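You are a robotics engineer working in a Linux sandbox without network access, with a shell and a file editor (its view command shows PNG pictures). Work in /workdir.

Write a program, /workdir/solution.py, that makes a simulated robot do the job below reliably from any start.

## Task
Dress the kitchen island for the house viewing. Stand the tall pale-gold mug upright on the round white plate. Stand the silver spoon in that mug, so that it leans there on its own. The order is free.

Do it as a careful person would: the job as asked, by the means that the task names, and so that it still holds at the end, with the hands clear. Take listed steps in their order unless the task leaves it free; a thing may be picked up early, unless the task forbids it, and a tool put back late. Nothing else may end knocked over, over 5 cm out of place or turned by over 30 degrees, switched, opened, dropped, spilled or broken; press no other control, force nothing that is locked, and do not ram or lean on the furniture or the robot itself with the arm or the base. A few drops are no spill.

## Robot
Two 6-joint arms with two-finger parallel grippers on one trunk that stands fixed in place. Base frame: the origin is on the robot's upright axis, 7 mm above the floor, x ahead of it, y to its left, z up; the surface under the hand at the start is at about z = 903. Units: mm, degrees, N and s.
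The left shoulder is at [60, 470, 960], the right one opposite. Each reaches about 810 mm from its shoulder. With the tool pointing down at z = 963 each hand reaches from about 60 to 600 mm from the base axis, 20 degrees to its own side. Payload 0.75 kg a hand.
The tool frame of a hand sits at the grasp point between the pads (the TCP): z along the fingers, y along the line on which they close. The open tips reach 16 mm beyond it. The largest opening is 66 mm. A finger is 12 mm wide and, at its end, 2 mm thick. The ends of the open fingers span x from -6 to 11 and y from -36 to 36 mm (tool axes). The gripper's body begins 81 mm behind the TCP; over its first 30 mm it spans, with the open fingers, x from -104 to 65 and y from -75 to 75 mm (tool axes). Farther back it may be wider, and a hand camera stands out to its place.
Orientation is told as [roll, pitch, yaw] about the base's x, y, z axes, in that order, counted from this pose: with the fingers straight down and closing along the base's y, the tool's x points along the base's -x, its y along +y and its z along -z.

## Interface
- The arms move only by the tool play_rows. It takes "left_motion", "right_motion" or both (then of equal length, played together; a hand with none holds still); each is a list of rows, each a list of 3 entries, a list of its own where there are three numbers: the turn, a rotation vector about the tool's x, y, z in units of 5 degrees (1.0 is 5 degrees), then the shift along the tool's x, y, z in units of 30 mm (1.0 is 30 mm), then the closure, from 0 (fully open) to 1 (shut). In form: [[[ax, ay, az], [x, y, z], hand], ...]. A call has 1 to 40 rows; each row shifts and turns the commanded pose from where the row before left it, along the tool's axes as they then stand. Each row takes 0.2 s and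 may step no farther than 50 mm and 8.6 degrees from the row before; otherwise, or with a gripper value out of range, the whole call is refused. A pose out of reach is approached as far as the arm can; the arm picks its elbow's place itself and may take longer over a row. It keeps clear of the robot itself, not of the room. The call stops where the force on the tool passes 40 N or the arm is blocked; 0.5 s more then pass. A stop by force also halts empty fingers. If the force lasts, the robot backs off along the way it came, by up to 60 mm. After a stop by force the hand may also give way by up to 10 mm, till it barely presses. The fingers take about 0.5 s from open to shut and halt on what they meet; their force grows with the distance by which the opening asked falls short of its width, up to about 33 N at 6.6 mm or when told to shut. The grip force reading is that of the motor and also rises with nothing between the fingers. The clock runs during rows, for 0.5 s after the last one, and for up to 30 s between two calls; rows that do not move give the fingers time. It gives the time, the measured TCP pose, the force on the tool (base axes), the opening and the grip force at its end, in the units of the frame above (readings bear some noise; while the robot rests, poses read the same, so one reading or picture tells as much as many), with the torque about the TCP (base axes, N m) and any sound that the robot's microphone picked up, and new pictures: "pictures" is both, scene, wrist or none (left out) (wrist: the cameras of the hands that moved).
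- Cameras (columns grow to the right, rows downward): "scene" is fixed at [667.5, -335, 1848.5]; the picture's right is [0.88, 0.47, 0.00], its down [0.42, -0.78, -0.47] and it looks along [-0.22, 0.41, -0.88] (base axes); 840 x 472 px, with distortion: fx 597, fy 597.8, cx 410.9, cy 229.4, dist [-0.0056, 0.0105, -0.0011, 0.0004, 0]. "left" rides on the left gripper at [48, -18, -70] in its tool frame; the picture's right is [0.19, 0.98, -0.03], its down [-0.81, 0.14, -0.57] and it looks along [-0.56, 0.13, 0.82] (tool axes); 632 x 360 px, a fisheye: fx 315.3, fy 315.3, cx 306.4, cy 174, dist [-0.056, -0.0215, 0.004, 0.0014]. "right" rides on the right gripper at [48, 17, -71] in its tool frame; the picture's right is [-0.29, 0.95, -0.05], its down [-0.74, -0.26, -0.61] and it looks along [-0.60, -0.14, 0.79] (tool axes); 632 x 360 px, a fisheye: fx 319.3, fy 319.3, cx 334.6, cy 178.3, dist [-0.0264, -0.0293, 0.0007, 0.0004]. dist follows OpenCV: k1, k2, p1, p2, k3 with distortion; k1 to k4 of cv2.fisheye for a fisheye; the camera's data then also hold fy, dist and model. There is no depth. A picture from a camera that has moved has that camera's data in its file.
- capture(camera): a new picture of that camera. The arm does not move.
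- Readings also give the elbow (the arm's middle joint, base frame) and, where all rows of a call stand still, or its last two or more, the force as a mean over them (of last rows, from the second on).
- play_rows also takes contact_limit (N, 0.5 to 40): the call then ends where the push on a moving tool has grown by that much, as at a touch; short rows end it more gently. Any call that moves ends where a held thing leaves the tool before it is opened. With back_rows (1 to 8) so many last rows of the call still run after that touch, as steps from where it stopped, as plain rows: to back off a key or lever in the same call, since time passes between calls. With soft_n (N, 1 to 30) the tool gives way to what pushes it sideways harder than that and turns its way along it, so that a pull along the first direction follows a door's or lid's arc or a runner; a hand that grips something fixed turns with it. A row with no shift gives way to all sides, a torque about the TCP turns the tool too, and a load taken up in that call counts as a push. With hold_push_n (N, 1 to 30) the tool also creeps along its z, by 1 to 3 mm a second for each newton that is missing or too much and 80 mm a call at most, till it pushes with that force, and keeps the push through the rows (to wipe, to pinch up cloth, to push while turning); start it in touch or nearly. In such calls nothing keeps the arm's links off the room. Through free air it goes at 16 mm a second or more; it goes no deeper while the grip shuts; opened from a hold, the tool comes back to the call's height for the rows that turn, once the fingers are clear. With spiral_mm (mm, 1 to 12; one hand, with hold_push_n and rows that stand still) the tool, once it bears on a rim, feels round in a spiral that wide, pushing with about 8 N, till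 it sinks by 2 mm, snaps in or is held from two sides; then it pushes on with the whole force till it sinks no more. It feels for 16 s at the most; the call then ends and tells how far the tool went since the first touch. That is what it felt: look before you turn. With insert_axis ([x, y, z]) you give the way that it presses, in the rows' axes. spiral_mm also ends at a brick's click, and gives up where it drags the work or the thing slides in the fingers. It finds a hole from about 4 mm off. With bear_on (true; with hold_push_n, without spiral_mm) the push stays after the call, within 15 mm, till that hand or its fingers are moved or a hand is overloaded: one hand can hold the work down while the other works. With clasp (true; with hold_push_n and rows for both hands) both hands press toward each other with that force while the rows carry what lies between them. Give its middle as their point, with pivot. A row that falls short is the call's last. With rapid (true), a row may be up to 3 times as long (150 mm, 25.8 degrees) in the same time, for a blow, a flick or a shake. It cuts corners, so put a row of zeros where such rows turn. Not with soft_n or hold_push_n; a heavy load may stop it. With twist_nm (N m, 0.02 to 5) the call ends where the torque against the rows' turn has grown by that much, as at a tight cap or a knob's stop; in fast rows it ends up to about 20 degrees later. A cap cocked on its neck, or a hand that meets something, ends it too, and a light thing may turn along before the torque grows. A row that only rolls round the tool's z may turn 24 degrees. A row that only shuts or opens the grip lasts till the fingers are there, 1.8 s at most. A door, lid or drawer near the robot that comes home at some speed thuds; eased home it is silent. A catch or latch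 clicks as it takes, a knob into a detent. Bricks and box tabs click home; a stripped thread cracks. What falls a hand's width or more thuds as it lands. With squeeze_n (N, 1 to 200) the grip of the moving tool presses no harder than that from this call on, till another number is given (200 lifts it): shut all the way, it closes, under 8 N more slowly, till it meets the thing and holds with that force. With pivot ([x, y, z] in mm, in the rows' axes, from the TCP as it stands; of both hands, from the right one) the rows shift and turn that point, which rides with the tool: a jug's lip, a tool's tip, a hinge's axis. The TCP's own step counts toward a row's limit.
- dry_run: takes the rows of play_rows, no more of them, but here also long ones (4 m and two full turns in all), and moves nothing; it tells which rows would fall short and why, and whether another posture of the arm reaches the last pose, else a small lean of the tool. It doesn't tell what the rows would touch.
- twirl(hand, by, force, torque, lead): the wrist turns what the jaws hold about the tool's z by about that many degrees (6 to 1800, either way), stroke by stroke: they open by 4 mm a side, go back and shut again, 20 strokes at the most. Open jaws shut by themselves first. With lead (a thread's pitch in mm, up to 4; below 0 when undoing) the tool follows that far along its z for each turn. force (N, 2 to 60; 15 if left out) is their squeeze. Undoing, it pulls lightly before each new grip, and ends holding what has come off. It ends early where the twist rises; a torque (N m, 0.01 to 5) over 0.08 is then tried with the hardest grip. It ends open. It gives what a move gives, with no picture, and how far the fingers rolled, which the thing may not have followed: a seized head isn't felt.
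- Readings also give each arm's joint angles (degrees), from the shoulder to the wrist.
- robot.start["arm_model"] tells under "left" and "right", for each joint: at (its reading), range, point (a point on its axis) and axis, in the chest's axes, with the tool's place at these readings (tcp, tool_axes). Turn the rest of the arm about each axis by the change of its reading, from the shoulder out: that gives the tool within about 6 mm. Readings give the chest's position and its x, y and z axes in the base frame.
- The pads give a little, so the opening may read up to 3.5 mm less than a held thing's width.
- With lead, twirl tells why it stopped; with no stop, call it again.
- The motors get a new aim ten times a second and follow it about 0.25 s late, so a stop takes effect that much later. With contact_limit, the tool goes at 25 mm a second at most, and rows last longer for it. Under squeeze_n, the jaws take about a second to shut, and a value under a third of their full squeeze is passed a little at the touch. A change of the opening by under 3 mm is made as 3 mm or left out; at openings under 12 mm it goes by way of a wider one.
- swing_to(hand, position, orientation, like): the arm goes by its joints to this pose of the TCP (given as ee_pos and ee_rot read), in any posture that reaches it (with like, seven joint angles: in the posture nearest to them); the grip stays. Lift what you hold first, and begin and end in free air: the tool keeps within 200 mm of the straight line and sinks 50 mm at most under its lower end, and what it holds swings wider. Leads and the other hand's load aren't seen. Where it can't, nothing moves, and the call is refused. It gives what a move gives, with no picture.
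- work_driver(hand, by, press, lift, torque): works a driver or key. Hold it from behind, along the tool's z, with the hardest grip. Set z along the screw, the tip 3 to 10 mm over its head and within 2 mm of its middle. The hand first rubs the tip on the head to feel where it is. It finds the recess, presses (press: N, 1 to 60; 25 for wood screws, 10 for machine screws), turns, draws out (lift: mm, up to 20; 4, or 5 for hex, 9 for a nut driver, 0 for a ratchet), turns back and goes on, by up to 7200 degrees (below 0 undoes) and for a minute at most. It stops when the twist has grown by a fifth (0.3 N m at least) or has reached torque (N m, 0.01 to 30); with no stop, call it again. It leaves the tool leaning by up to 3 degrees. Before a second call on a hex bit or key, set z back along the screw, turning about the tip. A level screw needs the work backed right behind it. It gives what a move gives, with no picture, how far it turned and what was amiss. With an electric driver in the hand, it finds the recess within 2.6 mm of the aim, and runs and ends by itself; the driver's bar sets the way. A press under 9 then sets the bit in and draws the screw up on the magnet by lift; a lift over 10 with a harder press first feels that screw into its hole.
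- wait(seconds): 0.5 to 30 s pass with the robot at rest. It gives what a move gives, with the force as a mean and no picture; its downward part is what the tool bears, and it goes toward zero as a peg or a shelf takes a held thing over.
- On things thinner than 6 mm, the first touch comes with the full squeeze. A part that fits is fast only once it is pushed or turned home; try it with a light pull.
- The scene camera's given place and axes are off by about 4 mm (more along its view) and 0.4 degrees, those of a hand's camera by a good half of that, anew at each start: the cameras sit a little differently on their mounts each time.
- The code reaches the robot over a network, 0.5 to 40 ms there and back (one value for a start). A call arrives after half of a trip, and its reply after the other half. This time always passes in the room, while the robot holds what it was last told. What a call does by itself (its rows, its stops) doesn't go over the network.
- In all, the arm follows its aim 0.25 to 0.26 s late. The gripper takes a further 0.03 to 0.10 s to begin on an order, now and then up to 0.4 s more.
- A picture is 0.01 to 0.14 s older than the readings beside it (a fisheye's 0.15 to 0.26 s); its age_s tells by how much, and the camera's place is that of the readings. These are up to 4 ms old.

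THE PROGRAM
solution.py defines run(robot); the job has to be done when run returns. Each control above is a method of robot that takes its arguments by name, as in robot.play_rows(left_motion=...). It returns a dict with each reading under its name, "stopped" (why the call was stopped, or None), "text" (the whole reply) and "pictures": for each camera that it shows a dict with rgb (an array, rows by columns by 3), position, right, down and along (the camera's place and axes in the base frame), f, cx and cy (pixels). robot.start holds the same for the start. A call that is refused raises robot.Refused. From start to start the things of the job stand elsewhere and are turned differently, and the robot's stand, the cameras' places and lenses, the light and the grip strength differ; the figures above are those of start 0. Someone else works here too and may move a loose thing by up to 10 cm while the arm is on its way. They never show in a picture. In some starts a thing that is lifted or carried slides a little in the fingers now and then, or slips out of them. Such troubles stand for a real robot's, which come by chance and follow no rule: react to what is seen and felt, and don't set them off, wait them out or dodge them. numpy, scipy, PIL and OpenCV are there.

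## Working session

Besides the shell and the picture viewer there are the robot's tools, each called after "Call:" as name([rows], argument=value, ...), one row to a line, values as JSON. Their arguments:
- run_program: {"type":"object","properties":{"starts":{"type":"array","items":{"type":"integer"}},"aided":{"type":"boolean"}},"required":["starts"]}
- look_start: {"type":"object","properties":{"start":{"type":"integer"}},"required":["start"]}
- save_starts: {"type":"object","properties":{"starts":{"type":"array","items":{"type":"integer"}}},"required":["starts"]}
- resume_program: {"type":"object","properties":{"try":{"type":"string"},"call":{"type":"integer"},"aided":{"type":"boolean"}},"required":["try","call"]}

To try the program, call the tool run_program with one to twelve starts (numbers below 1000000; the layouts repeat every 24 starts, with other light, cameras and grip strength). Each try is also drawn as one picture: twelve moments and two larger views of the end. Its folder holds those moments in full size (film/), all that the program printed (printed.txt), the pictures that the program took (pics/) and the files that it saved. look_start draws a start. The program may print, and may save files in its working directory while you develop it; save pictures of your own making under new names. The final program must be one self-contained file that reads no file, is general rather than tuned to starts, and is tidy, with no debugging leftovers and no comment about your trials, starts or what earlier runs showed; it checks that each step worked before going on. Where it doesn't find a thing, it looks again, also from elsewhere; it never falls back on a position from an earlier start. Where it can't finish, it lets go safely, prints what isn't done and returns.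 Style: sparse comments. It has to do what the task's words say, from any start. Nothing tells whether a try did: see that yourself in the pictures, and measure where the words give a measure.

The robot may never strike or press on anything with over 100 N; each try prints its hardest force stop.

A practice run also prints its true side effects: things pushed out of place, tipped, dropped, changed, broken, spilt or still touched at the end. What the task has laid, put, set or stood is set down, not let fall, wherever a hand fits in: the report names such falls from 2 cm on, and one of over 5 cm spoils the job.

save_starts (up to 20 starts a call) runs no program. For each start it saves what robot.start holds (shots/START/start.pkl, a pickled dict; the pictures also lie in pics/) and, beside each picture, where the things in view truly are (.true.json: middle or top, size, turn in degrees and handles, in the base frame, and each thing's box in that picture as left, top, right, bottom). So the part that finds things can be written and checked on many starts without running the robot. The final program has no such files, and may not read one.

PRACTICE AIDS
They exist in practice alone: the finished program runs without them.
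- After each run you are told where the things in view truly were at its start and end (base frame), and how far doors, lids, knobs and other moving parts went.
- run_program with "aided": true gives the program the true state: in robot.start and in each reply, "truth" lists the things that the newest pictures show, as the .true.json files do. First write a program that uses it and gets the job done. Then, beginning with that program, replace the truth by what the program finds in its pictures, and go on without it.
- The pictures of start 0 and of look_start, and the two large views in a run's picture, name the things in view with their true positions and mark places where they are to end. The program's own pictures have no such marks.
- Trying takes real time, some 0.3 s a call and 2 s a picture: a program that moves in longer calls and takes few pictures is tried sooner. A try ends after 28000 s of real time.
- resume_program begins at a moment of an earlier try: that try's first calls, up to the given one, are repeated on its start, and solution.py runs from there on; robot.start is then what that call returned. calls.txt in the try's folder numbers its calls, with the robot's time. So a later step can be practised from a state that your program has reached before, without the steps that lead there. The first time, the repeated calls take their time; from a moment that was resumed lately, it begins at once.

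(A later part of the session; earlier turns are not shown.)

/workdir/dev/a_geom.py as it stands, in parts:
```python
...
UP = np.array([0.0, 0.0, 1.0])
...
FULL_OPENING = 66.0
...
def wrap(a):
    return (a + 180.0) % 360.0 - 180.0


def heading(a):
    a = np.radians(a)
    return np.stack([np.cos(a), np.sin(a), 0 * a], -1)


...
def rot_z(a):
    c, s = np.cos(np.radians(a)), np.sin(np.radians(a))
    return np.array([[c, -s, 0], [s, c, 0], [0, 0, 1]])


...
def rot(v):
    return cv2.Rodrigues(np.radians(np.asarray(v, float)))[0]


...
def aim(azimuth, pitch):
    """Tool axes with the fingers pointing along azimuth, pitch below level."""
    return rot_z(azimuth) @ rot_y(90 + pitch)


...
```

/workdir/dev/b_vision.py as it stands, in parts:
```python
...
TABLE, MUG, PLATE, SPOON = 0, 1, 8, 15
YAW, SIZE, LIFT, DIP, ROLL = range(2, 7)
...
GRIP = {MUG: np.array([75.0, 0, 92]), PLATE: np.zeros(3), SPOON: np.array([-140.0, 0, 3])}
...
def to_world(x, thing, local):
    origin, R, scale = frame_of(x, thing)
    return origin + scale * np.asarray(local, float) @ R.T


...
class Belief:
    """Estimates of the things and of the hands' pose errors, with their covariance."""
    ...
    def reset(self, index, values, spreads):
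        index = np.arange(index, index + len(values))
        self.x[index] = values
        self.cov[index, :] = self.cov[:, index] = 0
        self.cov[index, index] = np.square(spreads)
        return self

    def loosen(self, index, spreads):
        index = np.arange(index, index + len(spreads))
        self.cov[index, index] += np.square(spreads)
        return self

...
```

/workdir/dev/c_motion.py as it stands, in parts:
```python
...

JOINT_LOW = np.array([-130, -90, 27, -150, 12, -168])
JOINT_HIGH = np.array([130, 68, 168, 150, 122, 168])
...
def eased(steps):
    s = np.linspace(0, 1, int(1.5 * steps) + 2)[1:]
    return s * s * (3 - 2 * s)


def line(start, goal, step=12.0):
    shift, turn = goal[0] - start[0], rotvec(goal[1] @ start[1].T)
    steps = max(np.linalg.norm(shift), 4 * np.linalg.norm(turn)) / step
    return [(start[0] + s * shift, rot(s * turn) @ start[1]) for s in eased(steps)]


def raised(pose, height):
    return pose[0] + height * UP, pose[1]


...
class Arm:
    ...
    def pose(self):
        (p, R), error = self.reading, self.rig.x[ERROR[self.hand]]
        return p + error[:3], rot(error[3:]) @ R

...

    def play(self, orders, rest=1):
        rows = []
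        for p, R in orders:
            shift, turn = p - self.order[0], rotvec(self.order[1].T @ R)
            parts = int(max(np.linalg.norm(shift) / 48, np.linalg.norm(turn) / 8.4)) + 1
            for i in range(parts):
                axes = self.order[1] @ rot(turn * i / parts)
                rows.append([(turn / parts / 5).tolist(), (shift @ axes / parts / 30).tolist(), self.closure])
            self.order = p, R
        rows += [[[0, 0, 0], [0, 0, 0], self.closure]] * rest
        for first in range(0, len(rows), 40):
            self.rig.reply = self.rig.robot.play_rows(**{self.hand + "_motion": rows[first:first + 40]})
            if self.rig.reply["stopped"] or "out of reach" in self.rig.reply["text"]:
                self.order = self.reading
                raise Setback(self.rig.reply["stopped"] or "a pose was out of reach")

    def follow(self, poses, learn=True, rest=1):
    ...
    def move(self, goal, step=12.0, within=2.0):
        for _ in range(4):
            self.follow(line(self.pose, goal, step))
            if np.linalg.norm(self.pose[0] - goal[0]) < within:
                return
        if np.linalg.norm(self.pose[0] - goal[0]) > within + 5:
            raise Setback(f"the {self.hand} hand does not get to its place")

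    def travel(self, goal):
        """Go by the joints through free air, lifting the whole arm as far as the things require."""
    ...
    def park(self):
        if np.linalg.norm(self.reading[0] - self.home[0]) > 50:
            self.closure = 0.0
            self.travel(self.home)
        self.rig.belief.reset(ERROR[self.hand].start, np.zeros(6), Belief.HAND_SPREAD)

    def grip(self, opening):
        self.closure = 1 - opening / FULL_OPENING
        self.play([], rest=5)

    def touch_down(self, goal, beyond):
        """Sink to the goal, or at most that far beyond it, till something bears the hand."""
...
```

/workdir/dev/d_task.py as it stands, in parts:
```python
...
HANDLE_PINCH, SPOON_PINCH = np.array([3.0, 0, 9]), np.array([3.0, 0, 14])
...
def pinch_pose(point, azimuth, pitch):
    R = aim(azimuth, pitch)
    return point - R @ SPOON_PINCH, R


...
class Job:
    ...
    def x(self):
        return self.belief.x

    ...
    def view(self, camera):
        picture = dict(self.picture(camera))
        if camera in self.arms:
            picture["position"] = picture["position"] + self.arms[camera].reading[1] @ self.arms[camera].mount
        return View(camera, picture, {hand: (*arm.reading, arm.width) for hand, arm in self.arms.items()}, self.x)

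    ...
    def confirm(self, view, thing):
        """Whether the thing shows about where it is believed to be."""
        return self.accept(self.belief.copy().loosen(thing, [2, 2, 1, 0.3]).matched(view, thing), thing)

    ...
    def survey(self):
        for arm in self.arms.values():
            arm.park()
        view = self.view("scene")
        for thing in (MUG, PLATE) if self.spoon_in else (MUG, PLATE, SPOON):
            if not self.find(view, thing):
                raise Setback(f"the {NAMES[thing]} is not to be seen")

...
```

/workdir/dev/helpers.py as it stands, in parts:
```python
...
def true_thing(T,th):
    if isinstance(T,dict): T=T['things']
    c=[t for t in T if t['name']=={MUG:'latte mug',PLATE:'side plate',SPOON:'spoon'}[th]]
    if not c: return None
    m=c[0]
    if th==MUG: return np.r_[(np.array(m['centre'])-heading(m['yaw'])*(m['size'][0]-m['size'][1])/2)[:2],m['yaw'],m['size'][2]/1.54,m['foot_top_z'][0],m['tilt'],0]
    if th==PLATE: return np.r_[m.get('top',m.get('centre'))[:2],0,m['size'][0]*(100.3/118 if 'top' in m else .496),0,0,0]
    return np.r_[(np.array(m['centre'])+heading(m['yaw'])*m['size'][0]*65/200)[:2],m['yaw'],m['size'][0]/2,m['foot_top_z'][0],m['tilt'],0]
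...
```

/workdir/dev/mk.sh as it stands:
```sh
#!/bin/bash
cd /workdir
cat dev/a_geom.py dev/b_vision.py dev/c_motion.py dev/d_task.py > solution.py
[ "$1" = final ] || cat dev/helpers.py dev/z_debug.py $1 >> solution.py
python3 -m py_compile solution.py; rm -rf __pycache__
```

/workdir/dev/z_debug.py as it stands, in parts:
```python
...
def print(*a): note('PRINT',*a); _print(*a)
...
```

```bash
cd /workdir && cat > dev/lg.sh <<'EOF'
#!/bin/bash
# run pattern before after
grep -E -B${3:-6} -A${4:-2} -m${5:-1} "$2" /workdir/runs/$1/log.txt | sed 's/  */ /g; s/\[ /[/g; s/\. / /g; s/ plate\[.*//' | cut -c1-${W:-190}
EOF
chmod +x dev/lg.sh; for s in 2 13 21; do dev/lg.sh 015_start$s STOPPED 13 1 | sed 's/mug\[[^]]*\] y[-0-9]* t[0-9]* z[0-9]*//'; echo; done; dev/lg.sh 015_start8 STOPPED 9 5
```

```text
[150.2 #78] fit spoon 0.58 OK [549.2 -316.6 88.7 94.4 0 0 0 ] tab 910.4 err [-2.8 11 -1.3 2.9] hand [-6 7.8 2.3 -2 0.2 2.3]
[152.6 #79] follow right 7 [546.2 -452.2 953.2] miss [-1 -1.2 -1.7] [0 0.3 0.1] F [-1.5 0.4 3.6] w 40.0 q [0 28 70 4 80 92]  spoon[552 -387 916] y90 t0 z908
[154.1 #80] follow right 4 [546.2 -452.2 943.2] miss [0.8 0.2 1.5] [0 -0 0.1] F [4.1 -0.9 6.5] w 40.0 q [0 28 71 4 79 92]  spoon[552 -387 916] y90 t0 z908
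[155.4 #81] follow right 3 [546.2 -452.2 939.2] miss [2.4 0.1 1.1] [0 0 -0.] F [3.4 0.2 5.6] w 40.0 q [0 29 71 4 79 92]  spoon[552 -387 916] y90 t0 z908
[156.7 #82] follow right 3 [546.2 -452.2 935.2] miss [1.7 0.4 2.6] [0.1 -0.3 -0.1] F [22.2 -0.5 0.6] w 40.0 q [0 28 72 4 78 92]  spoon[552 -387 916] y90 t0 z908
[158.1 #83] follow right 3 [546.2 -452.2 931.2] miss [1.5 0.4 2.9] [0.2 -0.5 -0.2] F [11.9 0.3 4.1] w 40.0 q [0 28 73 4 77 92]  spoon[552 -387 916] y90 t0 z908
[159.4 #84] follow right 3 [546.2 -452.2 927.2] miss [1.8 0.6 0.7] [0.1 -0.2 -0 ] F [2.9 -0.1 3.4] w 40.0 q [0 29 73 4 76 92]  spoon[552 -387 916] y90 t0 z908
[160.5 #85] follow right 2 [546.2 -452.2 923.2] miss [1.7 0.4 3.3] [0.1 -0.3 -0.1] F [9.7 0.4 6.7] w 40.0 q [0 29 73 4 76 92]  spoon[552 -387 916] y90 t0 z908
[161.8 #86] follow right 3 [546.2 -452.2 919.2] miss [2.4 0.5 6.9] [0.1 -0.5 -0.1] F [9.6 -1.1 19 ] w 40.6 q [0 29 73 4 75 92]  spoon[552 -387 916] y90 t0 z908
[161.8 #86] touch True -1.1
[163.6 #87] grip right 0 10.9 33.0  spoon[556 -387 917] y89 t2 z907
[163.6 #88] view 28 right stand_spoon  spoon[556 -387 917] y89 t2 z907
[163.6 #88] PRINT erect leeway 14.868426192350544
[163.6 #89] STOPPED stopped in row 15 (right hand): the held thing left the tool; the commanded pose is now the measured one
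[167.3 #89] PRINT Setback: stopped in row 15 (right hand): the held thing left the tool; the commanded pose is now the measured one

[82.2 #47] follow left 3 [518.2 201.9 931.1] miss [0.3 -1.1 7.6] [-0.6 -0.9 -0 ] F [17 -12 19.4] w 40.5 q [-32 43 48 4 88 52]  spoon[518 277 921] y95 t0 z912
[82.2 #47] touch True 15.6
[83.9 #48] grip left 0 12.2 19.5  spoon[518 277 922] y96 t1 z912
[83.9 #49] view 16 left stand_spoon  spoon[518 277 922] y96 t1 z912
[83.9 #49] PRINT erect leeway 22.83070139762529
[92.5 #50] follow left 40 [508.6 211.7 1267.4] miss [1.6 -4 -3.4] [0 0.2 0.4] F [18 -6.9 11.1] w 12.2 q [-23 2 73 -31 44 32]  spoon[540 167 1155] y-51 t107 z1059
[96.7 #51] follow left 17 [599.9 354.8 1267.4] miss [-1.5 -1.8 2.5] [-0.2 -0.3 -0.3] F [-18.2 2 -14.5] w 12.2 q [-10 5 65 -10 42 10]  spoon[633 333 1166] y-21 t10
[96.7 #52] view 17 right stand_spoon  spoon[633 333 1166] y-21 t106 z1070
[96.7 #52] fit mug 0.0 NO [672.6 448.5 63.1 98.6 6.9 0 0 ] tab 906.6 err [-4.8 2.4 0.1 -1.4] hand [0 0 0 0 0 0.]
[96.7 #52] fit spoon 0.0 NO [480.4 388.8 163.1 96.3 351.9 74 0 ] tab 906.6 err [-211.8 78.5 184.1 -1.2] hand [0 0 0 0 0 0.]
[96.7 #53] view 18 scene stand_spoon  spoon[633 333 1166] y-21 t106 z1070
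[96.7 #53] fit mug 0.74 OK [672.6 448.3 63.2 98.4 6.9 0 0 ] tab 906.6 err [-4.7 2.2 0.2 -1.6] hand 
[96.7 #53] fit spoon 0.41 OK [486.7 385.9 162.8 97.6 351.3 99.7 0.3] tab 906.3 err [-205.4 75.6 183.8 0.1] hand 
[96.7 #54] STOPPED stopped in row 19 (left hand): the held thing left the tool; the commanded pose is now the measured one
[96.7 #54] TEXT heard: thud

[188.3 #93] fit mug 0.74 OK [662.9 -138.8 90.4 96.7 6.7 0 0 ] tab 904.8 err [-0.1 -0.8 0.4 0.6] hand [-1.4 -0.3 6.2 -0 0.9 -2 ]
[188.3 #93] fit spoon 0.58 OK [479.6 -262.1 193.8 88.3 332.9 96.2 0.1] tab 904.8 err [-189.7 -30.8 171.8 -5.2] hand [-1.1 0.6 6.4 -0 0.9 -2.2]
[188.3 #94] view 30 scene stand_spoon  spoon[613 -253 1167] y23 t97 z1072
[188.3 #94] fit mug 0.64 OK [662.9 -138.5 90.2 96.8 6.7 0 0 ] tab 904.9 err [-0.1 -0.5 0.2 0.7] hand 
[188.3 #94] fit spoon 0.51 OK [488.3 -282.2 192.2 90.4 329.2 96.5 -0.2] tab 903.4 err [-180.7 -52.9 169.2 -3.1] hand 
[193.9 #95] follow right 21 [626.1 -121.3 1248.7] miss [-1.1 -0.7 0.6] [-0.1 0 0.1] F [-17.3 -17 -9 ] w 11.2 q [38 24 56 -66 28 65]  spoon[653 -138 1166] y23 t95
[193.9 #96] view 31 left stand_spoon  spoon[653 -138 1166] y23 t95 z1072
[193.9 #96] fit mug 0.7 OK [663.2 -137.9 90.2 96.7 6.7 0 0 ] tab 903.5 err [0.2 0.1 0.2 0.6] hand [-1.3 0.4 5.5 0.2 0.8 -2.1]
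[193.9 #96] fit spoon 0.61 OK [509.9 -150.5 193.7 90.5 337.8 96 -1 ] tab 903.3 err [-199.1 -36.3 170.7 -3 ] hand [-0.8 0.5 5.3 0.2 0.8 -2.2]
[193.9 #97] view 32 scene stand_spoon  spoon[653 -138 1166] y23 t95 z1072
[193.9 #97] fit mug 0.72 OK [663.6 -138 90 96.5 6.7 0 0 ] tab 903.3 err [0.6 0 0 0.4] hand 
[193.9 #97] fit spoon 0.49 OK [526.4 -167.7 192.3 91.9 330.8 96.3 -1.3] tab 901.9 err [-182.6 -53.5 169.3 -1.6] hand 
[195.3 #98] follow right 1 [628.2 -124 1252.3] miss [1 -1.3 -0 ] [-0.3 0.1 0.1] F [-18.4 -14.5 -8.1] w 11.2 q [38 24 54 -63 27 62]  spoon[657 -141 1169] y21 t95 
[195.3 #99] STOPPED stopped in row 14 (right hand): the held thing left the tool; the commanded pose is now the measured one
[195.3 #99] TEXT heard: thud

[199.6 #92] follow right 7 [443.4 -49.4 998 ] miss [-1.4 1.3 0.4] [0.1 0.2 0.1] F [-9.9 -15.2 -0.6] w 30.6 q [64 26 86 -78 56 105] mug[456 -101 980] y91 t0 z910 spoon[441 -113 998] y-1 t116 
[199.6 #93] view 30 right take_mug mug[456 -101 980] y91 t0 z910 spoon[441 -113 998] y-1 t116 z915
[201.4 #94] grip right 0 9.3 21.8 mug[455 -102 981] y90 t2 z907 spoon[441 -113 1000] y-6 t115 z915
[204.2 #95] follow right 10 [443.4 -49.4 1036 ] miss [-0.1 -0.5 0.7] [1.1 0.5 -0.1] F [0.4 0.4 -13.3] w 9.3 q [64 23 82 -74 57 98] mug[455 -102 1019] y90 t2 z947 spoon[440 -114 1038] y-3 t11
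[204.2 #96] view 31 right move_mug mug[455 -102 1019] y90 t2 z947 spoon[441 -114 1038] y-3 t114 z953
[204.2 #97] view 32 scene move_mug mug[455 -102 1019] y90 t2 z947 spoon[441 -114 1038] y-3 t114 z953
[209.7 #98] follow right 23 [645 -10.3 1036 ] miss [1.7 -2.5 -11.8] [-0.8 1.1 -0.7] F [-24.6 -25.2 -7.4] w 9.3 q [43 53 32 -38 34 42] mug[677 -58 1011] y109 t1 z939 spoon[666 -74 1030] y16 t
[209.7 #99] view 33 right move_mug mug[677 -58 1011] y109 t1 z939 spoon[666 -74 1030] y16 t115 z946
[209.7 #100] view 34 scene move_mug mug[677 -58 1011] y109 t1 z939 spoon[667 -74 1030] y16 t115 z946
[209.7 #101] STOPPED stopped in row 3 (right hand): the force on the tool passed its limit at 40 N (the readings are from after the stop); the commanded pose is now the measured one
[210.9 #101] PRINT Setback: stopped in row 3 (right hand): the force on the tool passed its limit at 40 N (the readings are from after the stop); the commanded pose is now the measured one
[212.6 #102] grip right 31.0 31.2 0.0 mug[677 -52 991] y102 t7 z913 spoon[670 -80 1007] y36 t113 z920
[216.9 #103] follow right 17 [568.4 -38.4 1053.3] miss [-2.6 -1.6 23.3] [-0.1 -2.9 1 ] F [12.9 14.8 -1.5] w 31.4 q [47 28 67 -59 27 65] mug[710 -103 972] y72 t78 z895 spoon[732 -148 938] y12
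[216.9 #103] == survey
[218.6 #104] follow left 5 [270 690 1150.] miss [2.6 2.6 0.7] [0.6 -0.3 0.1] F [8.6 8.3 6.9] w 65.9 q [48 -14 88 -3 96 23]
```

```bash
cd /workdir && python3 - <<'EOF'
c=open('dev/c_motion.py').read()
c=c.replace("[-130, -90, 27, -150","[-130, -90, 37, -150")
c=c.replace("def play(self, orders, rest=1):","def play(self, orders, rest=1, **options):")
c=c.replace("rows[first:first + 40]})","rows[first:first + 40]}, **options)")
c=c.replace('''    def grip(self, opening):
        self.closure = 1 - opening / FULL_OPENING
        self.play([], rest=5)''','''    def grip(self, opening, squeeze=200):
        self.closure = 1 - opening / FULL_OPENING
        self.play([], rest=5, squeeze_n=squeeze)''')
open('dev/c_motion.py','w').write(c)
EOF
cat > dev/x1.py <<'EOF'
def _run(robot):
    j=Job(robot); j.survey(); arm=j.arms['right']
    cfgs=[(-125,10,100,15),(-125,200,100,15),(-140,10,100,15),(-112,10,100,15),(-125,5,100,15),(-140,200,100,15)]
    for station,sq,pitch,level in cfgs:
      try:
        t=true_thing(S['truth'],SPOON); j.belief.reset(SPOON,t[:4],[2,2,1,.5]); GRIP[SPOON][0]=station
        if t[5]>20: break
        def grasp(): return pinch_pose(to_world(j.x, SPOON, GRIP[SPOON]), j.x[SPOON + YAW] + 180, pitch)
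        arm.closure=0
        arm.travel(raised((grasp()[0]+60*heading(t[2]),grasp()[1]),90)); j.confirm(j.view('right'),SPOON)
        arm.closure=.4
        arm.move(raised(grasp(),40),within=5); j.belief.loosen(28,.2*Belief.HAND_SPREAD)
        if not j.confirm(j.view('right'),SPOON): print('moved'); continue
        arm.touch_down(grasp(),28); arm.grip(0,sq); w=arm.width; f=j.reply['right_finger_force']
        point=arm.pose[0]+arm.pose[1]@SPOON_PINCH; az=wrap(t[2]+180); out=[]
        def T(): out.append(int(true_thing(S['truth'],SPOON)[5]))
        T()
        route=[pinch_pose(point+s*300*UP,az+s*(0-az),pitch+s*(level-pitch)) for s in eased(22)]
        stage='erect'; arm.follow(route); T(); j.view('scene')
        stage='move'; a=arm.pose
        arm.follow(line(a,(a[0]+[60,120,0],rot_z(15)@a[1]),22));T(); arm.follow(line(arm.pose,a,22));T()
        stage='wait'; arm.play([],rest=40); arm.play([],rest=40);T()
        stage='lay'
        arm.follow(line(arm.pose,pinch_pose(point+200*UP+100*heading(t[2]),az+30,level+25)))
        arm.follow([pinch_pose(point+(12+(1-s)*188)*UP+100*heading(t[2])*(1-s),az+30*(1-s),level+25+s*(pitch-level-25)) for s in eased(18)]);T()
        arm.grip(40); arm.follow(line(arm.pose,raised(arm.pose,80)))
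        print(station,sq,'held',w,f,out)
      except Setback as e:
        print(station,sq,'LOST',w,f,out,stage,str(e)[8:60]); arm.grip(60); arm.park()
EOF
dev/mk.sh dev/x1.py
```

```text
(no output)
```

Call:
run_program(starts=[2,21,8,18,17], aided=true)

```text
start 2: the program ran to its end; ended at 301 s after 91 calls; force stops 0; side effects: none; picture: runs/016_start2/film.png
truly, at the start (base frame, mm): latte mug middle [550.0, -1.0, 980.0], turned 90.0 degrees; side plate top [709.0, -213.0, 914.0], turned 72.0 degrees; spoon middle [552.0, -387.0, 916.0], turned 90.0 degrees; gold mug top [550.0, -17.0, 914.0], turned 90.0 degrees; side plate middle [709.0, -213.0, 918.0], turned 72.0 degrees
truly, at the end (base frame, mm): latte mug middle [550.0, -1.0, 980.0], turned 90.0 degrees; side plate top [709.0, -213.0, 914.0], turned 72.0 degrees; spoon middle [501.0, -319.0, 916.0], turned 101.0 degrees; gold mug top [550.0, -17.0, 914.0], turned 90.0 degrees; far island unit drawer middle [561.0, -747.0, 785.0], slid to 0.0 (shut 0.0, open 475.0)
truly, parts that move: far island unit drawer slides from 0 (shut) to 475 (open) mm: 0 at the start, 0 to 0 on the way, 0 at the end
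moved
-125 200 held 10.9 33.1 [1, 84, 84, 85, 85, 4]
-140 10 held 11.8 10.9 [0, 83, 82, 83, 83, 6]
-112 10 held 20.5 8.0 [0, 2, 2, 2, 2, 2]
-125 5 held 37.4 3.6 [2, 2, 2, 2, 2, 2]
-140 200 LOST 10.9 33.2 [4] erect in row 12 (right hand): the held thing left the tool
t 301.4 calls 91 views 17

start 21: the program ran to its end; ended at 328 s after 111 calls; force stops 0; side effects: none; picture: runs/016_start21/film.png
truly, at the start (base frame, mm): latte mug middle [480.0, 66.0, 978.0], turned 92.0 degrees; side plate top [662.0, -141.0, 910.0], turned -171.0 degrees; spoon middle [494.0, -320.0, 913.0], turned 92.0 degrees; side plate middle [662.0, -141.0, 914.0], turned -171.0 degrees
truly, at the end (base frame, mm): latte mug middle [480.0, 66.0, 978.0], turned 92.0 degrees; side plate top [662.0, -141.0, 910.0], turned -171.0 degrees; spoon middle [508.0, -420.0, 913.0], turned 109.0 degrees; side plate middle [662.0, -141.0, 914.0], turned -171.0 degrees
-125 10 held 20.5 7.2 [0, 112, 110, 111, 110, 4]
moved
-140 10 LOST 11.4 11.4 [14] erect in row 10 (right hand): the held thing left the tool
-112 10 held 14.0 7.4 [0, 99, 99, 99, 99, 7]
-125 5 held 38.5 3.7 [0, 0, 0, 0, 0, 0]
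-140 200 held 11.2 31.1 [6, 95, 95, 95, 95, 7]
t 328.4 calls 111 views 17

start 8: the program ran to its end; ended at 389 s after 135 calls; force stops 1, the hardest at 42 N; side effects: none; picture: runs/016_start8/film.png
truly, at the start (base frame, mm): latte mug middle [486.0, 94.0, 980.0], turned 91.0 degrees; side plate top [681.0, -72.0, 916.0], turned -92.0 degrees; spoon middle [495.0, -292.0, 918.0], turned 91.0 degrees
truly, at the end (base frame, mm): latte mug middle [486.0, 94.0, 980.0], turned 91.0 degrees; side plate top [681.0, -72.0, 916.0], turned -92.0 degrees; spoon middle [463.0, -297.0, 918.0], turned 96.0 degrees; far island unit drawer middle [511.0, -652.0, 787.0], slid to 0.0 (shut 0.0, open 475.0)
truly, parts that move: far island unit drawer slides from 0 (shut) to 475 (open) mm: 0 at the start, 0 to 0 on the way, 0 at the end
-125 10 held 10.1 10.4 [0, 94, 93, 93, 93, 6]
-125 200 held 9.8 20.9 [1, 84, 84, 84, 84, 2]
-140 10 held 11.0 9.3 [2, 113, 111, 112, 112, 6]
-112 10 held 9.6 9.1 [0, 101, 101, 101, 101, 6]
-125 5 held 41.1 3.1 [17, 17, 17, 17, 17, 17]
-140 200 LOST 41.1 3.1 [17, 17, 17, 17, 17, 17] lay in row 1 (right hand): the force on the tool passed 
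t 388.8 calls 135 views 18

start 18: the program ran to its end; ended at 437 s after 146 calls; force stops 0; side effects: none; picture: runs/016_start18/film.png
truly, at the start (base frame, mm): latte mug middle [528.0, 58.0, 975.0], turned 86.0 degrees; side plate top [678.0, -226.0, 911.0], turned -61.0 degrees; spoon middle [502.0, -327.0, 913.0], turned 86.0 degrees; gold mug top [526.0, 42.0, 911.0], turned 86.0 degrees
truly, at the end (base frame, mm): latte mug middle [528.0, 58.0, 975.0], turned 86.0 degrees; side plate top [678.0, -226.0, 911.0], turned -61.0 degrees; spoon middle [470.0, -338.0, 913.0], turned 99.0 degrees; gold mug top [526.0, 42.0, 911.0], turned 86.0 degrees; side plate middle [678.0, -226.0, 915.0], turned -61.0 degrees
-125 10 held 10.1 9.1 [0, 97, 96, 97, 97, 8]
-125 200 held 9.4 22.0 [3, 86, 85, 86, 86, 4]
-140 10 held 10.8 10.2 [1, 113, 112, 111, 110, 6]
-112 10 held 9.4 6.8 [1, 91, 91, 91, 91, 7]
-125 5 held 38.8 3.3 [17, 17, 17, 17, 17, 17]
-140 200 held 10.1 22.0 [18, 100, 101, 100, 100, 90]
t 436.6 calls 146 views 19

start 17: the program ran to its end; ended at 354 s after 105 calls; force stops 0; side effects: none; picture: runs/016_start17/film.png
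truly, at the start (base frame, mm): latte mug middle [512.0, 78.0, 992.0], turned 94.0 degrees; side plate top [704.0, -116.0, 922.0], turned 80.0 degrees; spoon middle [536.0, -309.0, 925.0], turned 94.0 degrees; gold mug top [513.0, 60.0, 924.0], turned 94.0 degrees; near island unit drawer middle [496.0, 440.0, 794.0], slid to 0.0 (shut 0.0, open 475.0)
truly, at the end (base frame, mm): latte mug middle [512.0, 78.0, 992.0], turned 94.0 degrees; side plate top [704.0, -116.0, 922.0], turned 80.0 degrees; spoon middle [528.0, -241.0, 925.0], turned 93.0 degrees; gold mug top [513.0, 60.0, 924.0], turned 94.0 degrees; side plate middle [704.0, -116.0, 926.0], turned 80.0 degrees
truly, parts that move: near island unit drawer slides from 0 (shut) to 475 (open) mm: 0 at the start, 0 to 0 on the way, 0 at the end
moved
-125 200 held 10.1 32.8 [0, 88, 87, 88, 88, 28]
-140 10 LOST 12.0 11.2 [3, 104, 103, 103, 103] lay in row 28 (right hand): the held thing left the tool
-112 10 held 10.1 11.6 [4, 108, 108, 107, 107, 9]
-125 5 held 41.0 3.8 [4, 4, 4, 4, 4, 4]
-140 200 held 0.0 25.9 [4, 4, 4, 4, 4, 4]
t 353.8 calls 105 views 18
```

```bash
cd /workdir && for s in 2 21 17; do dev/lg.sh 016_start$s "PRINT moved" 6 0 | sed 's/mug\[[^]]*\] y[-0-9]* t[0-9]* z[0-9]*//'; echo; done; sed -i 's/cfgs=.*/cfgs=[(-125,200,92,5),(-118,200,100,15),(-110,200,100,15),(-125,200,110,25),(-132,200,100,15),(-118,200,92,5)]/; s/arm.play(\[\],rest=40); arm.play(\[\],rest=40)/arm.play([],rest=20)/' dev/x1.py; dev/mk.sh dev/x1.py
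```

```text
[16.6 #6] follow right 24 [552 -387.3 1016.3] miss [1.5 3.7 7.8] [-0.6 -1.3 0.1] F [-1.7 -0.8 4.9] w 65.9 q [6 27 57 9 92 96]
[16.6 #7] view 1 right _run  spoon[552 -387 916] y90 t0 z908
[16.6 #7] fit spoon 0.54 OK [551.6 -328.2 90.1 91.4 0 0 0 ] tab 905.0 err [-0.4 -0.7 0.1 -0.1] hand [4 7.5 9.2 0.7 -0.3 -1 ]
[20.2 #8] follow right 13 [551.8 -447.9 961 ] miss [-1.4 2.1 -2.2] [0.1 0.6 0.2] F [3.8 0.1 6.3] w 40.0 q [-1 28 71 9 82 85]  spoon[542 -311 916] y90 t0 z908
[20.2 #9] view 2 right _run  spoon[542 -311 916] y90 t0 z908
[20.2 #9] fit spoon 0.12 NO [552.7 -326.7 91.1 91.3 0 0 0 ] tab 904.1 err [10.7 -75.1 1.1 -0.2] hand [0.1 1.9 11 2.7 -2.3 -1 ]
[20.2 #9] PRINT moved

[91.4 #30] follow right 20 [484.8 -334.1 1006.8] miss [4.4 -2.8 -1.8] [-0.3 -0.1 -0.6] F [-2 -1.1 2.3] w 66.0 q [14 13 84 6 75 101]
[91.4 #31] view 4 right _run  spoon[485 -333 913] y92 t0 z904
[91.4 #31] fit spoon 0.67 OK [482.7 -271.9 92 93.5 0 0 0 ] tab 903.3 err [-0.2 0.4 0 -0 ] hand [1.5 -2.7 2.4 1.8 3.6 -0 ]
[94.1 #32] follow right 9 [487.1 -394.1 959.4] miss [-3.9 1.4 -1.1] [-0 0.8 0 ] F [2.8 1.4 7 ] w 40.0 q [7 13 92 8 70 92]  spoon[526 -406 913] y98 t14 z899
[94.1 #33] view 5 right _run  spoon[526 -406 913] y98 t14 z899
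[94.1 #33] fit spoon 0.2 NO [485.7 -271.9 93.1 93.5 0 0 0 ] tab 903.3 err [-31.9 74 -4.9 -0 ] hand [-3.7 -2.5 1.6 1.7 0.9 1.1]
[94.1 #33] PRINT moved

[18.1 #7] view 1 right _run  spoon[536 -309 925] y94 t0 z916
[18.1 #7] fit spoon 0.64 OK [532.2 -246.5 93.6 95.5 0 0 0 ] tab 903.6 err [0.5 0.6 -0.4 -0 ] hand [-5.5 -6.5 5 0.4 2.2 3.4]
[21.2 #8] follow right 11 [540 -370.9 959.7] miss [-2.1 5.6 6.1] [0.3 -0.4 0.4] F [10.4 1.8 4.7] w 40.1 q [9 25 73 9 77 96]  spoon[545 -224 925] y94 t0 z916
[22.4 #9] follow right 2 [540 -370.9 959.7] miss [0.8 0.1 -2.4] [-0 -0.2 0.2] F [1.2 0.8 4.2] w 40.1 q [8 26 73 9 76 96]  spoon[545 -224 925] y94 t0 z916
[22.4 #10] view 2 right _run  spoon[545 -224 925] y94 t0 z916
[22.4 #10] fit spoon 0.13 NO [531 -246.5 92.3 95.4 0 0 0 ] tab 903.8 err [-9.7 -84.4 -1.7 -0.1] hand [-2.1 -6.3 4.5 0.2 4 3.2]
[22.4 #10] PRINT moved
```

Call:
run_program(starts=[26,45,32,42,41,20], aided=true)

```text
start 26: the program ran to its end; ended at 330 s after 126 calls; force stops 0; side effects: none; picture: runs/017_start26/film.png
truly, at the start (base frame, mm): latte mug middle [550.0, -1.0, 980.0], turned 90.0 degrees; side plate top [709.0, -213.0, 914.0], turned 72.0 degrees; spoon middle [552.0, -387.0, 916.0], turned 90.0 degrees
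truly, at the end (base frame, mm): latte mug middle [550.0, -1.0, 980.0], turned 90.0 degrees; side plate top [709.0, -213.0, 914.0], turned 72.0 degrees; spoon middle [530.0, -380.0, 916.0], turned 91.0 degrees; side plate middle [709.0, -213.0, 918.0], turned 72.0 degrees
-125 200 held 10.4 32.5 [1, 91, 91, 91, 91, 2]
-118 200 held 9.9 33.0 [2, 86, 86, 86, 86, 4]
-110 200 held 9.6 33.1 [1, 84, 85, 84, 84, 0]
-125 200 held 9.9 32.6 [1, 83, 83, 83, 83, 2]
-132 200 held 11.0 33.0 [3, 82, 81, 83, 83, 4]
-118 200 held 10.1 33.1 [1, 84, 84, 83, 83, 2]
t 330.3 calls 126 views 19

start 45: the program ran to its end; ended at 234 s after 102 calls; force stops 1, the hardest at 46 N; side effects: none; picture: runs/017_start45/film.png
truly, at the start (base frame, mm): latte mug middle [480.0, 66.0, 978.0], turned 92.0 degrees; side plate top [662.0, -141.0, 910.0], turned -171.0 degrees; spoon middle [494.0, -320.0, 913.0], turned 92.0 degrees; side plate middle [662.0, -141.0, 914.0], turned -171.0 degrees
truly, at the end (base frame, mm): latte mug middle [480.0, 66.0, 978.0], turned 92.0 degrees; side plate top [662.0, -141.0, 910.0], turned -171.0 degrees; spoon middle [408.0, -416.0, 913.0], turned 126.0 degrees; side plate middle [662.0, -141.0, 914.0], turned -171.0 degrees
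moved
-118 200 held 9.8 26.8 [18, 87, 86, 87, 87, 94]
-110 200 LOST 9.8 26.8 [18, 87, 86, 87, 87, 94] lay in row 1 (right hand): the force on the tool passed 
-125 200 LOST 10.3 27.3 [8] erect in row 18 (right hand): the held thing left the tool
-132 200 held 11.2 27.2 [3, 99, 98, 100, 100, 5]
-118 200 held 9.8 27.0 [2, 94, 93, 94, 94, 3]
t 234.3 calls 102 views 16

start 32: the program ran to its end; ended at 270 s after 113 calls; force stops 1, the hardest at 43 N; side effects: none; picture: runs/017_start32/film.png
truly, at the start (base frame, mm): latte mug middle [486.0, 94.0, 980.0], turned 91.0 degrees; side plate top [681.0, -72.0, 916.0], turned -92.0 degrees; spoon middle [495.0, -292.0, 918.0], turned 91.0 degrees
truly, at the end (base frame, mm): latte mug middle [486.0, 94.0, 980.0], turned 91.0 degrees; side plate top [681.0, -72.0, 916.0], turned -92.0 degrees; spoon middle [428.0, -364.0, 918.0], turned 92.0 degrees; far island unit drawer middle [511.0, -652.0, 787.0], slid to 0.0 (shut 0.0, open 475.0)
truly, parts that move: far island unit drawer slides from 0 (shut) to 475 (open) mm: 0 at the start, 0 to 0 on the way, 0 at the end
-125 200 held 9.6 32.9 [3, 87, 87, 87, 87, 4]
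moved
-110 200 held 8.4 32.7 [15, 99, 98, 99, 99, 88]
-125 200 held 1.2 32.6 [87, 99, 99, 98, 98, 88]
-132 200 held 1.5 33.3 [86, 97, 99, 97, 97, 88]
-118 200 LOST 1.5 33.3 [86, 97, 99, 97, 97, 88] lay in row 1 (right hand): the force on the tool passed 
t 269.7 calls 113 views 17

start 42: the program ran to its end; ended at 253 s after 97 calls; force stops 1, the hardest at 40 N; side effects: none; picture: runs/017_start42/film.png
truly, at the start (base frame, mm): latte mug middle [528.0, 58.0, 975.0], turned 86.0 degrees; side plate top [678.0, -226.0, 911.0], turned -61.0 degrees; spoon middle [502.0, -327.0, 913.0], turned 86.0 degrees; gold mug top [526.0, 42.0, 911.0], turned 86.0 degrees; side plate middle [678.0, -226.0, 915.0], turned -61.0 degrees
truly, at the end (base frame, mm): latte mug middle [528.0, 58.0, 975.0], turned 86.0 degrees; side plate top [678.0, -226.0, 911.0], turned -61.0 degrees; spoon middle [469.0, -421.0, 913.0], turned 124.0 degrees; gold mug top [526.0, 42.0, 911.0], turned 86.0 degrees
-125 200 LOST 9.6 32.7 [0, 153, 148, 148, 148] lay in row 18 (right hand): the force on the tool passed
-118 200 LOST 9.2 33.1 [4] erect in row 8 (right hand): the held thing left the tool;
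-110 200 held 9.2 33.0 [19, 101, 102, 101, 100, 93]
-125 200 LOST 9.2 33.2 [15] erect in row 9 (right hand): the held thing left the tool;
-132 200 LOST 10.4 33.5 [14, 82, 82, 82, 82] lay in row 27 (right hand): the held thing left the tool
-118 200 LOST 9.6 32.7 [14] erect in row 12 (right hand): the held thing left the tool
t 252.8 calls 97 views 16

start 41: the program ran to its end; ended at 333 s after 133 calls; force stops 0; side effects: none; picture: runs/017_start41/film.png
truly, at the start (base frame, mm): latte mug middle [512.0, 78.0, 992.0], turned 94.0 degrees; side plate top [704.0, -116.0, 922.0], turned 80.0 degrees; spoon middle [536.0, -309.0, 925.0], turned 94.0 degrees; gold mug top [513.0, 60.0, 924.0], turned 94.0 degrees
truly, at the end (base frame, mm): latte mug middle [512.0, 78.0, 992.0], turned 94.0 degrees; side plate top [704.0, -116.0, 922.0], turned 80.0 degrees; spoon middle [520.0, -302.0, 926.0], turned 87.0 degrees; gold mug top [513.0, 60.0, 924.0], turned 94.0 degrees; side plate middle [704.0, -116.0, 926.0], turned 80.0 degrees
-125 200 held 11.2 33.1 [3, 97, 100, 98, 98, 4]
-118 200 held 10.4 33.1 [4, 92, 93, 92, 92, 4]
-110 200 held 10.1 32.9 [1, 90, 90, 90, 90, 1]
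-125 200 held 10.8 33.2 [2, 88, 89, 88, 88, 4]
-132 200 held 11.5 32.6 [4, 89, 87, 89, 89, 4]
-118 200 held 10.4 32.9 [17, 96, 96, 96, 96, 21]
t 333.3 calls 133 views 19

start 20: the program ran to its end; ended at 312 s after 130 calls; force stops 0; side effects: none; picture: runs/017_start20/film.png
truly, at the start (base frame, mm): latte mug middle [495.0, 87.0, 993.0], turned 91.0 degrees; side plate top [679.0, -88.0, 924.0], turned -14.0 degrees; spoon middle [502.0, -300.0, 927.0], turned 91.0 degrees; side plate middle [679.0, -88.0, 928.0], turned -14.0 degrees
truly, at the end (base frame, mm): latte mug middle [495.0, 87.0, 993.0], turned 91.0 degrees; side plate top [679.0, -88.0, 924.0], turned -14.0 degrees; spoon middle [496.0, -312.0, 927.0], turned 115.0 degrees; side plate middle [679.0, -88.0, 928.0], turned -14.0 degrees
-125 200 held 10.5 25.7 [0, 87, 86, 87, 87, 4]
-118 200 held 10.0 26.1 [2, 92, 92, 91, 91, 6]
-110 200 held 9.5 25.7 [15, 85, 84, 95, 95, 90]
-125 200 held 10.0 26.4 [19, 102, 103, 102, 102, 89]
-132 200 LOST 1.5 24.4 [88] erect in row 14 (right hand): the held thing left the tool
-118 200 held 10.0 26.0 [19, 99, 99, 100, 100, 89]
t 312.4 calls 130 views 18
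```

```bash
cd /workdir && cat > dev/x2.py <<'EOF'
def _run(robot):
    j=Job(robot); j.survey(); arm=j.arms['right']
    cfgs=[(-118,r) for r in (0,8,-8,16,-16,24,-24,0)]
    for station,roll in cfgs:
      try:
        t=true_thing(S['truth'],SPOON); j.belief.reset(SPOON,t[:4],[2,2,1,.5]); GRIP[SPOON][0]=station
        def grasp():
            R=rot(roll*heading(t[2]))@aim(j.x[SPOON + YAW] + 180, 97)
            return to_world(j.x, SPOON, GRIP[SPOON])-R@SPOON_PINCH,R
        arm.closure=0
        arm.travel(raised((grasp()[0]+60*heading(t[2]),grasp()[1]),90)); v=j.view('right'); j.confirm(v,SPOON); j.confirm(v,PLATE)
        arm.closure=.4
        arm.move(raised(grasp(),40),within=5); j.belief.loosen(28,.2*Belief.HAND_SPREAD)
        if not j.confirm(j.view('right'),SPOON) and np.linalg.norm(true_thing(S['truth'],SPOON)[:2]-t[:2])>5: print('moved'); continue
        arm.closure=.68
        arm.touch_down(grasp(),28); j.view('right')
        arm.grip(0); out=[]
        def T(): out.append((int(true_thing(S['truth'],SPOON)[5]),arm.width))
        T(); j.view('right')
        for n in (5,10,20,40): arm.play([],rest=n);T()
        a=arm.pose
        arm.follow(line(arm.pose,raised(a,15)))
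        for n in (20,40): arm.play([],rest=n);T()
        j.view('right')
        arm.follow(line(arm.pose,raised(a,2)))
        arm.grip(40); arm.follow(line(arm.pose,raised(arm.pose,80)))
        print(roll,t[5],j.x[31:34],out)
      except Setback as e:
        print(roll,t[5],'LOST',out,str(e)[8:60]); arm.grip(60); arm.follow(line(arm.pose,raised(arm.pose,80)))
EOF
dev/mk.sh dev/x2.py; dev/lg.sh 017_start42 "grip right 0" 4 6 | sed 's/mug\[[^]]*\] y[-0-9]* t[0-9]* z[0-9]*//'; for s in 45 32; do dev/lg.sh 017_start$s "STOPPED.*force" 3 0 | sed 's/mug\[[^]]*\] y[-0-9]* t[0-9]* z[0-9]*//'; done
```

```text
[28.4 #13] follow right 2 [498.6 -383.9 928.6] miss [-0 1 0.4] [0.2 0.1 0.3] F [2.8 -0.3 6.5] w 40.0 q [9 20 88 2 70 102]  spoon[502 -327 913] y86 t0 z905
[29.5 #14] follow right 2 [498.6 -383.9 924.6] miss [0.5 0.6 1.5] [0.3 0 0.3] F [3.8 1 8.6] w 39.6 q [9 20 88 2 70 102]  spoon[502 -327 913] y86 t0 z905
[30.9 #15] follow right 3 [498.6 -383.9 920.6] miss [1 0.9 5.2] [0.2 -0.2 0.2] F [6.2 0 17.8] w 38.9 q [9 20 88 2 69 102]  spoon[502 -327 913] y86 t0 z905
[30.9 #15] touch True 5.2
[32.6 #16] grip right 0 9.6 32.7  spoon[503 -327 913] y88 t0 z905
[40.1 #17] follow right 34 [489.2 -379.6 1216.1] miss [0.2 -1 1.5] [0.3 -0.2 0.2] F [10.4 5.8 2.2] w 10.4 q [20 -21 117 -93 19 95]  spoon[569 -392 1177] y-3 t153 z
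[40.1 #18] view 3 scene _run  spoon[569 -392 1177] y-3 t153 z1130
[42.9 #19] follow right 10 [549.4 -260.6 1217.5] miss [1.4 2 -2.3] [-0.4 -0 -0.3] F [-13.2 -4.9 -2.5] w 10.4 q [27 -3 100 -99 12 101]  spoon[627 -251 1170] y12 t14
[45.6 #20] follow right 10 [489.4 -380.6 1217.5] miss [0.4 1.1 -0.4] [0.3 0.3 0.4] F [11.3 5.8 1.3] w 10.4 q [20 -21 117 -92 19 95]  spoon[566 -389 1171] y-2 t148 
[57.8 #22] follow right 35 [505.2 -270.3 1121.5] miss [-2.3 -0.2 4 ] [-0 -0.6 0.2] F [-17.4 -17 -8.5] w 10.4 q [43 31 50 -60 108 93]  spoon[516 -306 1049] y-69 t11
[57.8 #23] STOPPED stopped in row 18 (right hand): the force on the tool passed its limit at 40 N (the readings are from after the stop); the commanded pose is now the measured one
[90.3 #41] follow right 2 [426.2 -394.5 919.5] miss [1.3 0.8 2.2] [0.2 0.1 -0.2] F [6.7 -0.1 15.4] w 40.6 q [6 6 110 11 59 89]  spoon[425 -346 913] y94 t17 z898
[91.6 #42] follow right 3 [426.2 -394.5 915.5] miss [1.5 0.8 6.2] [0.3 -0.1 -0.1] F [7.3 -1.4 22.9] w 40.9 q [6 6 110 11 59 89]  spoon[425 -346 913] y94 t17 z898
[91.6 #42] touch True -1.8
[91.6 #43] STOPPED stopped in row 1 (right hand): the force on the tool passed its limit at 46 N (the readings are from after the stop); the commanded pose is now the measured one
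[259.8 #109] follow right 2 [434.2 -416.4 932.2] miss [0.4 1.2 1.6] [0.1 -0.1 0.6] F [10.6 -1 16.6] w 40.2 q [9 5 109 -1 61 93]  spoon[428 -365 918] y93 t14 z905
[261.2 #110] follow right 3 [434.2 -416.4 928.2] miss [0.7 1.1 5.5] [0.1 -0.2 0.5] F [2.6 1.6 19.6] w 40.8 q [8 5 109 -2 61 93]  spoon[428 -365 918] y93 t14 z905
[261.2 #110] touch True 5.5
[261.2 #111] STOPPED stopped in row 1 (right hand): the force on the tool passed its limit at 43 N (the readings are from after the stop); the commanded pose is now the measured one
```

Call:
run_program(starts=[42,26,8], aided=true)

```text
start 42: the program ran to its end; ended at 435 s after 177 calls; force stops 0; side effects: none; picture: runs/018_start42/film.png
truly, at the start (base frame, mm): latte mug middle [528.0, 58.0, 975.0], turned 86.0 degrees; side plate top [678.0, -226.0, 911.0], turned -61.0 degrees; spoon middle [502.0, -327.0, 913.0], turned 86.0 degrees; gold mug top [526.0, 42.0, 911.0], turned 86.0 degrees; side plate middle [678.0, -226.0, 915.0], turned -61.0 degrees
truly, at the end (base frame, mm): latte mug middle [528.0, 58.0, 975.0], turned 86.0 degrees; side plate top [678.0, -226.0, 911.0], turned -61.0 degrees; spoon middle [518.0, -323.0, 913.0], turned 83.0 degrees; gold mug top [526.0, 42.0, 911.0], turned 86.0 degrees; side plate middle [678.0, -226.0, 915.0], turned -61.0 degrees
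0 0.0 [-0.8 -0.4  0.4] [(0, 9.2), (0, 9.2), (0, 9.2), (0, 9.2), (0, 9.2), (1, 9.2), (1, 9.2)]
8 0.0 [0.  0.3 0.7] [(2, 9.2), (2, 9.2), (2, 9.2), (2, 9.2), (2, 9.2), (2, 9.2), (2, 9.2)]
-8 4.0 [ 1.  -0.5  0.5] [(1, 9.6), (1, 9.6), (1, 9.6), (1, 9.6), (1, 9.6), (1, 9.6), (1, 9.6)]
16 0.0 [ 0.8 -0.4  0.3] [(10, 4.1), (10, 4.1), (10, 4.1), (10, 4.1), (11, 3.7), (14, 0.0), (14, 0.0)]
-16 14.0 [ 0.7 -0.6  0.9] [(14, 10.0), (14, 10.0), (14, 10.0), (14, 10.0), (14, 10.0), (13, 10.0), (13, 10.0)]
24 0.0 [ 0.  -2.2  0. ] [(17, 0.0), (17, 0.0), (17, 0.0), (17, 0.0), (17, 0.0), (17, 0.0), (17, 0.0)]
-24 17.0 [-1.2  0.4  2.6] [(14, 0.0), (14, 0.0), (14, 0.0), (14, 0.0), (14, 0.0), (14, 0.0), (14, 0.0)]
0 14.0 [-1.5 -0.5  0.6] [(13, 10.0), (13, 10.0), (13, 10.0), (14, 9.6), (14, 9.6), (86, 1.1), (86, 1.1)]
t 435.0 calls 177 views 41

start 26: the program ran to its end; ended at 189 s after 84 calls; force stops 0; side effects: none; picture: runs/018_start26/film.png
truly, at the start (base frame, mm): latte mug middle [550.0, -1.0, 980.0], turned 90.0 degrees; side plate top [709.0, -213.0, 914.0], turned 72.0 degrees; spoon middle [552.0, -387.0, 916.0], turned 90.0 degrees
truly, at the end (base frame, mm): latte mug middle [550.0, -1.0, 980.0], turned 90.0 degrees; side plate top [709.0, -213.0, 914.0], turned 72.0 degrees; spoon middle [552.0, -387.0, 916.0], turned 91.0 degrees; side plate middle [709.0, -213.0, 918.0], turned 72.0 degrees
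0 0.0 [-2.6  0.1  1.1] [(4, 0.0), (3, 0.0), (3, 0.0), (3, 0.0), (2, 0.0), (0, 0.0), (0, 0.0)]
8 0.0 [-0.3  0.6  1.9] [(0, 9.6), (0, 9.6), (0, 9.6), (0, 9.6), (0, 9.6), (1, 9.6), (1, 9.6)]
-8 0.0 [ 1.  -0.3  1.6] [(0, 9.3), (0, 9.3), (0, 9.3), (0, 9.3), (0, 9.3), (1, 9.3), (1, 9.3)]
16 14.0 LOST [(0, 9.3), (0, 9.3), (0, 9.3), (0, 9.3), (0, 9.3), (1, 9.3), (1, 9.3)] as out of reach
Traceback (most recent call last):
  File "solution.py", line 1054, in _run
    arm.travel(raised((grasp()[0]+60*heading(t[2]),grasp()[1]),90)); v=j.view('right'); j.confirm(v,SPOON); j.confirm(v,PLATE)
    ~~~~~~~~~~^^^^^^^^^^^^^^^^^^^^^^^^^^^^^^^^^^^^^^^^^^^^^^^^^^^^^
  File "solution.py", line 614, in travel
    self.follow(max(routes, key=lambda item: item[0])[1])
    ~~~~~~~~~~~^^^^^^^^^^^^^^^^^^^^^^^^^^^^^^^^^^^^^^^^^^
  File "solution.py", line 1014, in g
    r=f(self,*a,**k)
  File "solution.py", line 590, in follow
    self.play(orders, rest)
    ~~~~~~~~~^^^^^^^^^^^^^^
  File "solution.py", line 579, in play
    raise Setback(self.rig.reply["stopped"] or "a pose was out of reach")
<run_path>.Setback: a pose was out of reach

During handling of the above exception, another exception occurred:

Traceback (most recent call last):
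  File "solution.py", line 1037, in run
    try: _run(Spy(robot))
         ~~~~^^^^^^^^^^^^
  File "solution.py", line 1072, in _run
    print(roll,t[5],'LOST',out,str(e)[8:60]); arm.grip(60); arm.follow(line(arm.pose,raised(arm.pose,80)))
                                                            ~~~~~~~~~~^^^^^^^^^^^^^^^^^^^^^^^^^^^^^^^^^^^^
  File "solution.py", line 1014, in g
    r=f(self,*a,**k)
  File "solution.py", line 590, in follow
    self.play(orders, rest)
    ~~~~~~~~~^^^^^^^^^^^^^^
  File "solution.py", line 579, in play
    raise Setback(self.rig.reply["stopped"] or "a pose was out of reach")
<run_path>.Setback: a pose was out of reach

t 188.7 calls 84 views 16

start 8: the program ran to its end; ended at 302 s after 137 calls; force stops 0; side effects: the hand isn't clear of dessert spoon; picture: runs/018_start8/film.png
truly, at the start (base frame, mm): latte mug middle [486.0, 94.0, 980.0], turned 91.0 degrees; side plate top [681.0, -72.0, 916.0], turned -92.0 degrees; spoon middle [495.0, -292.0, 918.0], turned 91.0 degrees
truly, at the end (base frame, mm): latte mug middle [486.0, 94.0, 980.0], turned 91.0 degrees; side plate top [681.0, -72.0, 916.0], turned -92.0 degrees; spoon middle [504.0, -292.0, 918.0], turned 92.0 degrees; side plate middle [681.0, -72.0, 920.0], turned -92.0 degrees
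0 0.0 [-2.1  1.3 -0.4] [(2, 9.9), (2, 9.9), (2, 9.9), (2, 9.9), (2, 9.9), (2, 9.9), (2, 9.9)]
8 4.0 [ 1.1  1.3 -0.3] [(3, 9.6), (3, 9.6), (3, 9.6), (3, 9.6), (3, 9.6), (3, 9.6), (3, 9.6)]
-8 0.0 [ 2.6  1.6 -0.5] [(2, 9.1), (2, 9.1), (2, 9.1), (2, 9.1), (2, 9.1), (2, 9.1), (2, 9.1)]
16 0.0 [2.9 2.5 0. ] [(0, 9.0), (0, 9.0), (0, 9.0), (0, 9.0), (0, 9.0), (75, 1.6), (75, 1.6)]
-16 17.0 [3.4 1.9 1.3] [(73, 1.8), (73, 1.8), (73, 1.8), (73, 1.8), (73, 1.8), (75, 1.6), (75, 1.6)]
24 17.0 LOST [(73, 1.8), (73, 1.8), (73, 1.8), (73, 1.8), (73, 1.8), (75, 1.6), (75, 1.6)] as out of reach
Traceback (most recent call last):
  File "solution.py", line 1054, in _run
    arm.travel(raised((grasp()[0]+60*heading(t[2]),grasp()[1]),90)); v=j.view('right'); j.confirm(v,SPOON); j.confirm(v,PLATE)
    ~~~~~~~~~~^^^^^^^^^^^^^^^^^^^^^^^^^^^^^^^^^^^^^^^^^^^^^^^^^^^^^
  File "solution.py", line 614, in travel
    self.follow(max(routes, key=lambda item: item[0])[1])
    ~~~~~~~~~~~^^^^^^^^^^^^^^^^^^^^^^^^^^^^^^^^^^^^^^^^^^
  File "solution.py", line 1014, in g
    r=f(self,*a,**k)
  File "solution.py", line 590, in follow
    self.play(orders, rest)
    ~~~~~~~~~^^^^^^^^^^^^^^
  File "solution.py", line 579, in play
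    raise Setback(self.rig.reply["stopped"] or "a pose was out of reach")
<run_path>.Setback: a pose was out of reach

During handling of the above exception, another exception occurred:

Traceback (most recent call last):
  File "solution.py", line 1037, in run
    try: _run(Spy(robot))
         ~~~~^^^^^^^^^^^^
  File "solution.py", line 1072, in _run
    print(roll,t[5],'LOST',out,str(e)[8:60]); arm.grip(60); arm.follow(line(arm.pose,raised(arm.pose,80)))
                                                            ~~~~~~~~~~^^^^^^^^^^^^^^^^^^^^^^^^^^^^^^^^^^^^
  File "solution.py", line 1014, in g
    r=f(self,*a,**k)
  File "solution.py", line 590, in follow
    self.play(orders, rest)
    ~~~~~~~~~^^^^^^^^^^^^^^
  File "solution.py", line 579, in play
    raise Setback(self.rig.reply["stopped"] or "a pose was out of reach")
<run_path>.Setback: a pose was out of reach

t 301.7 calls 137 views 26
```

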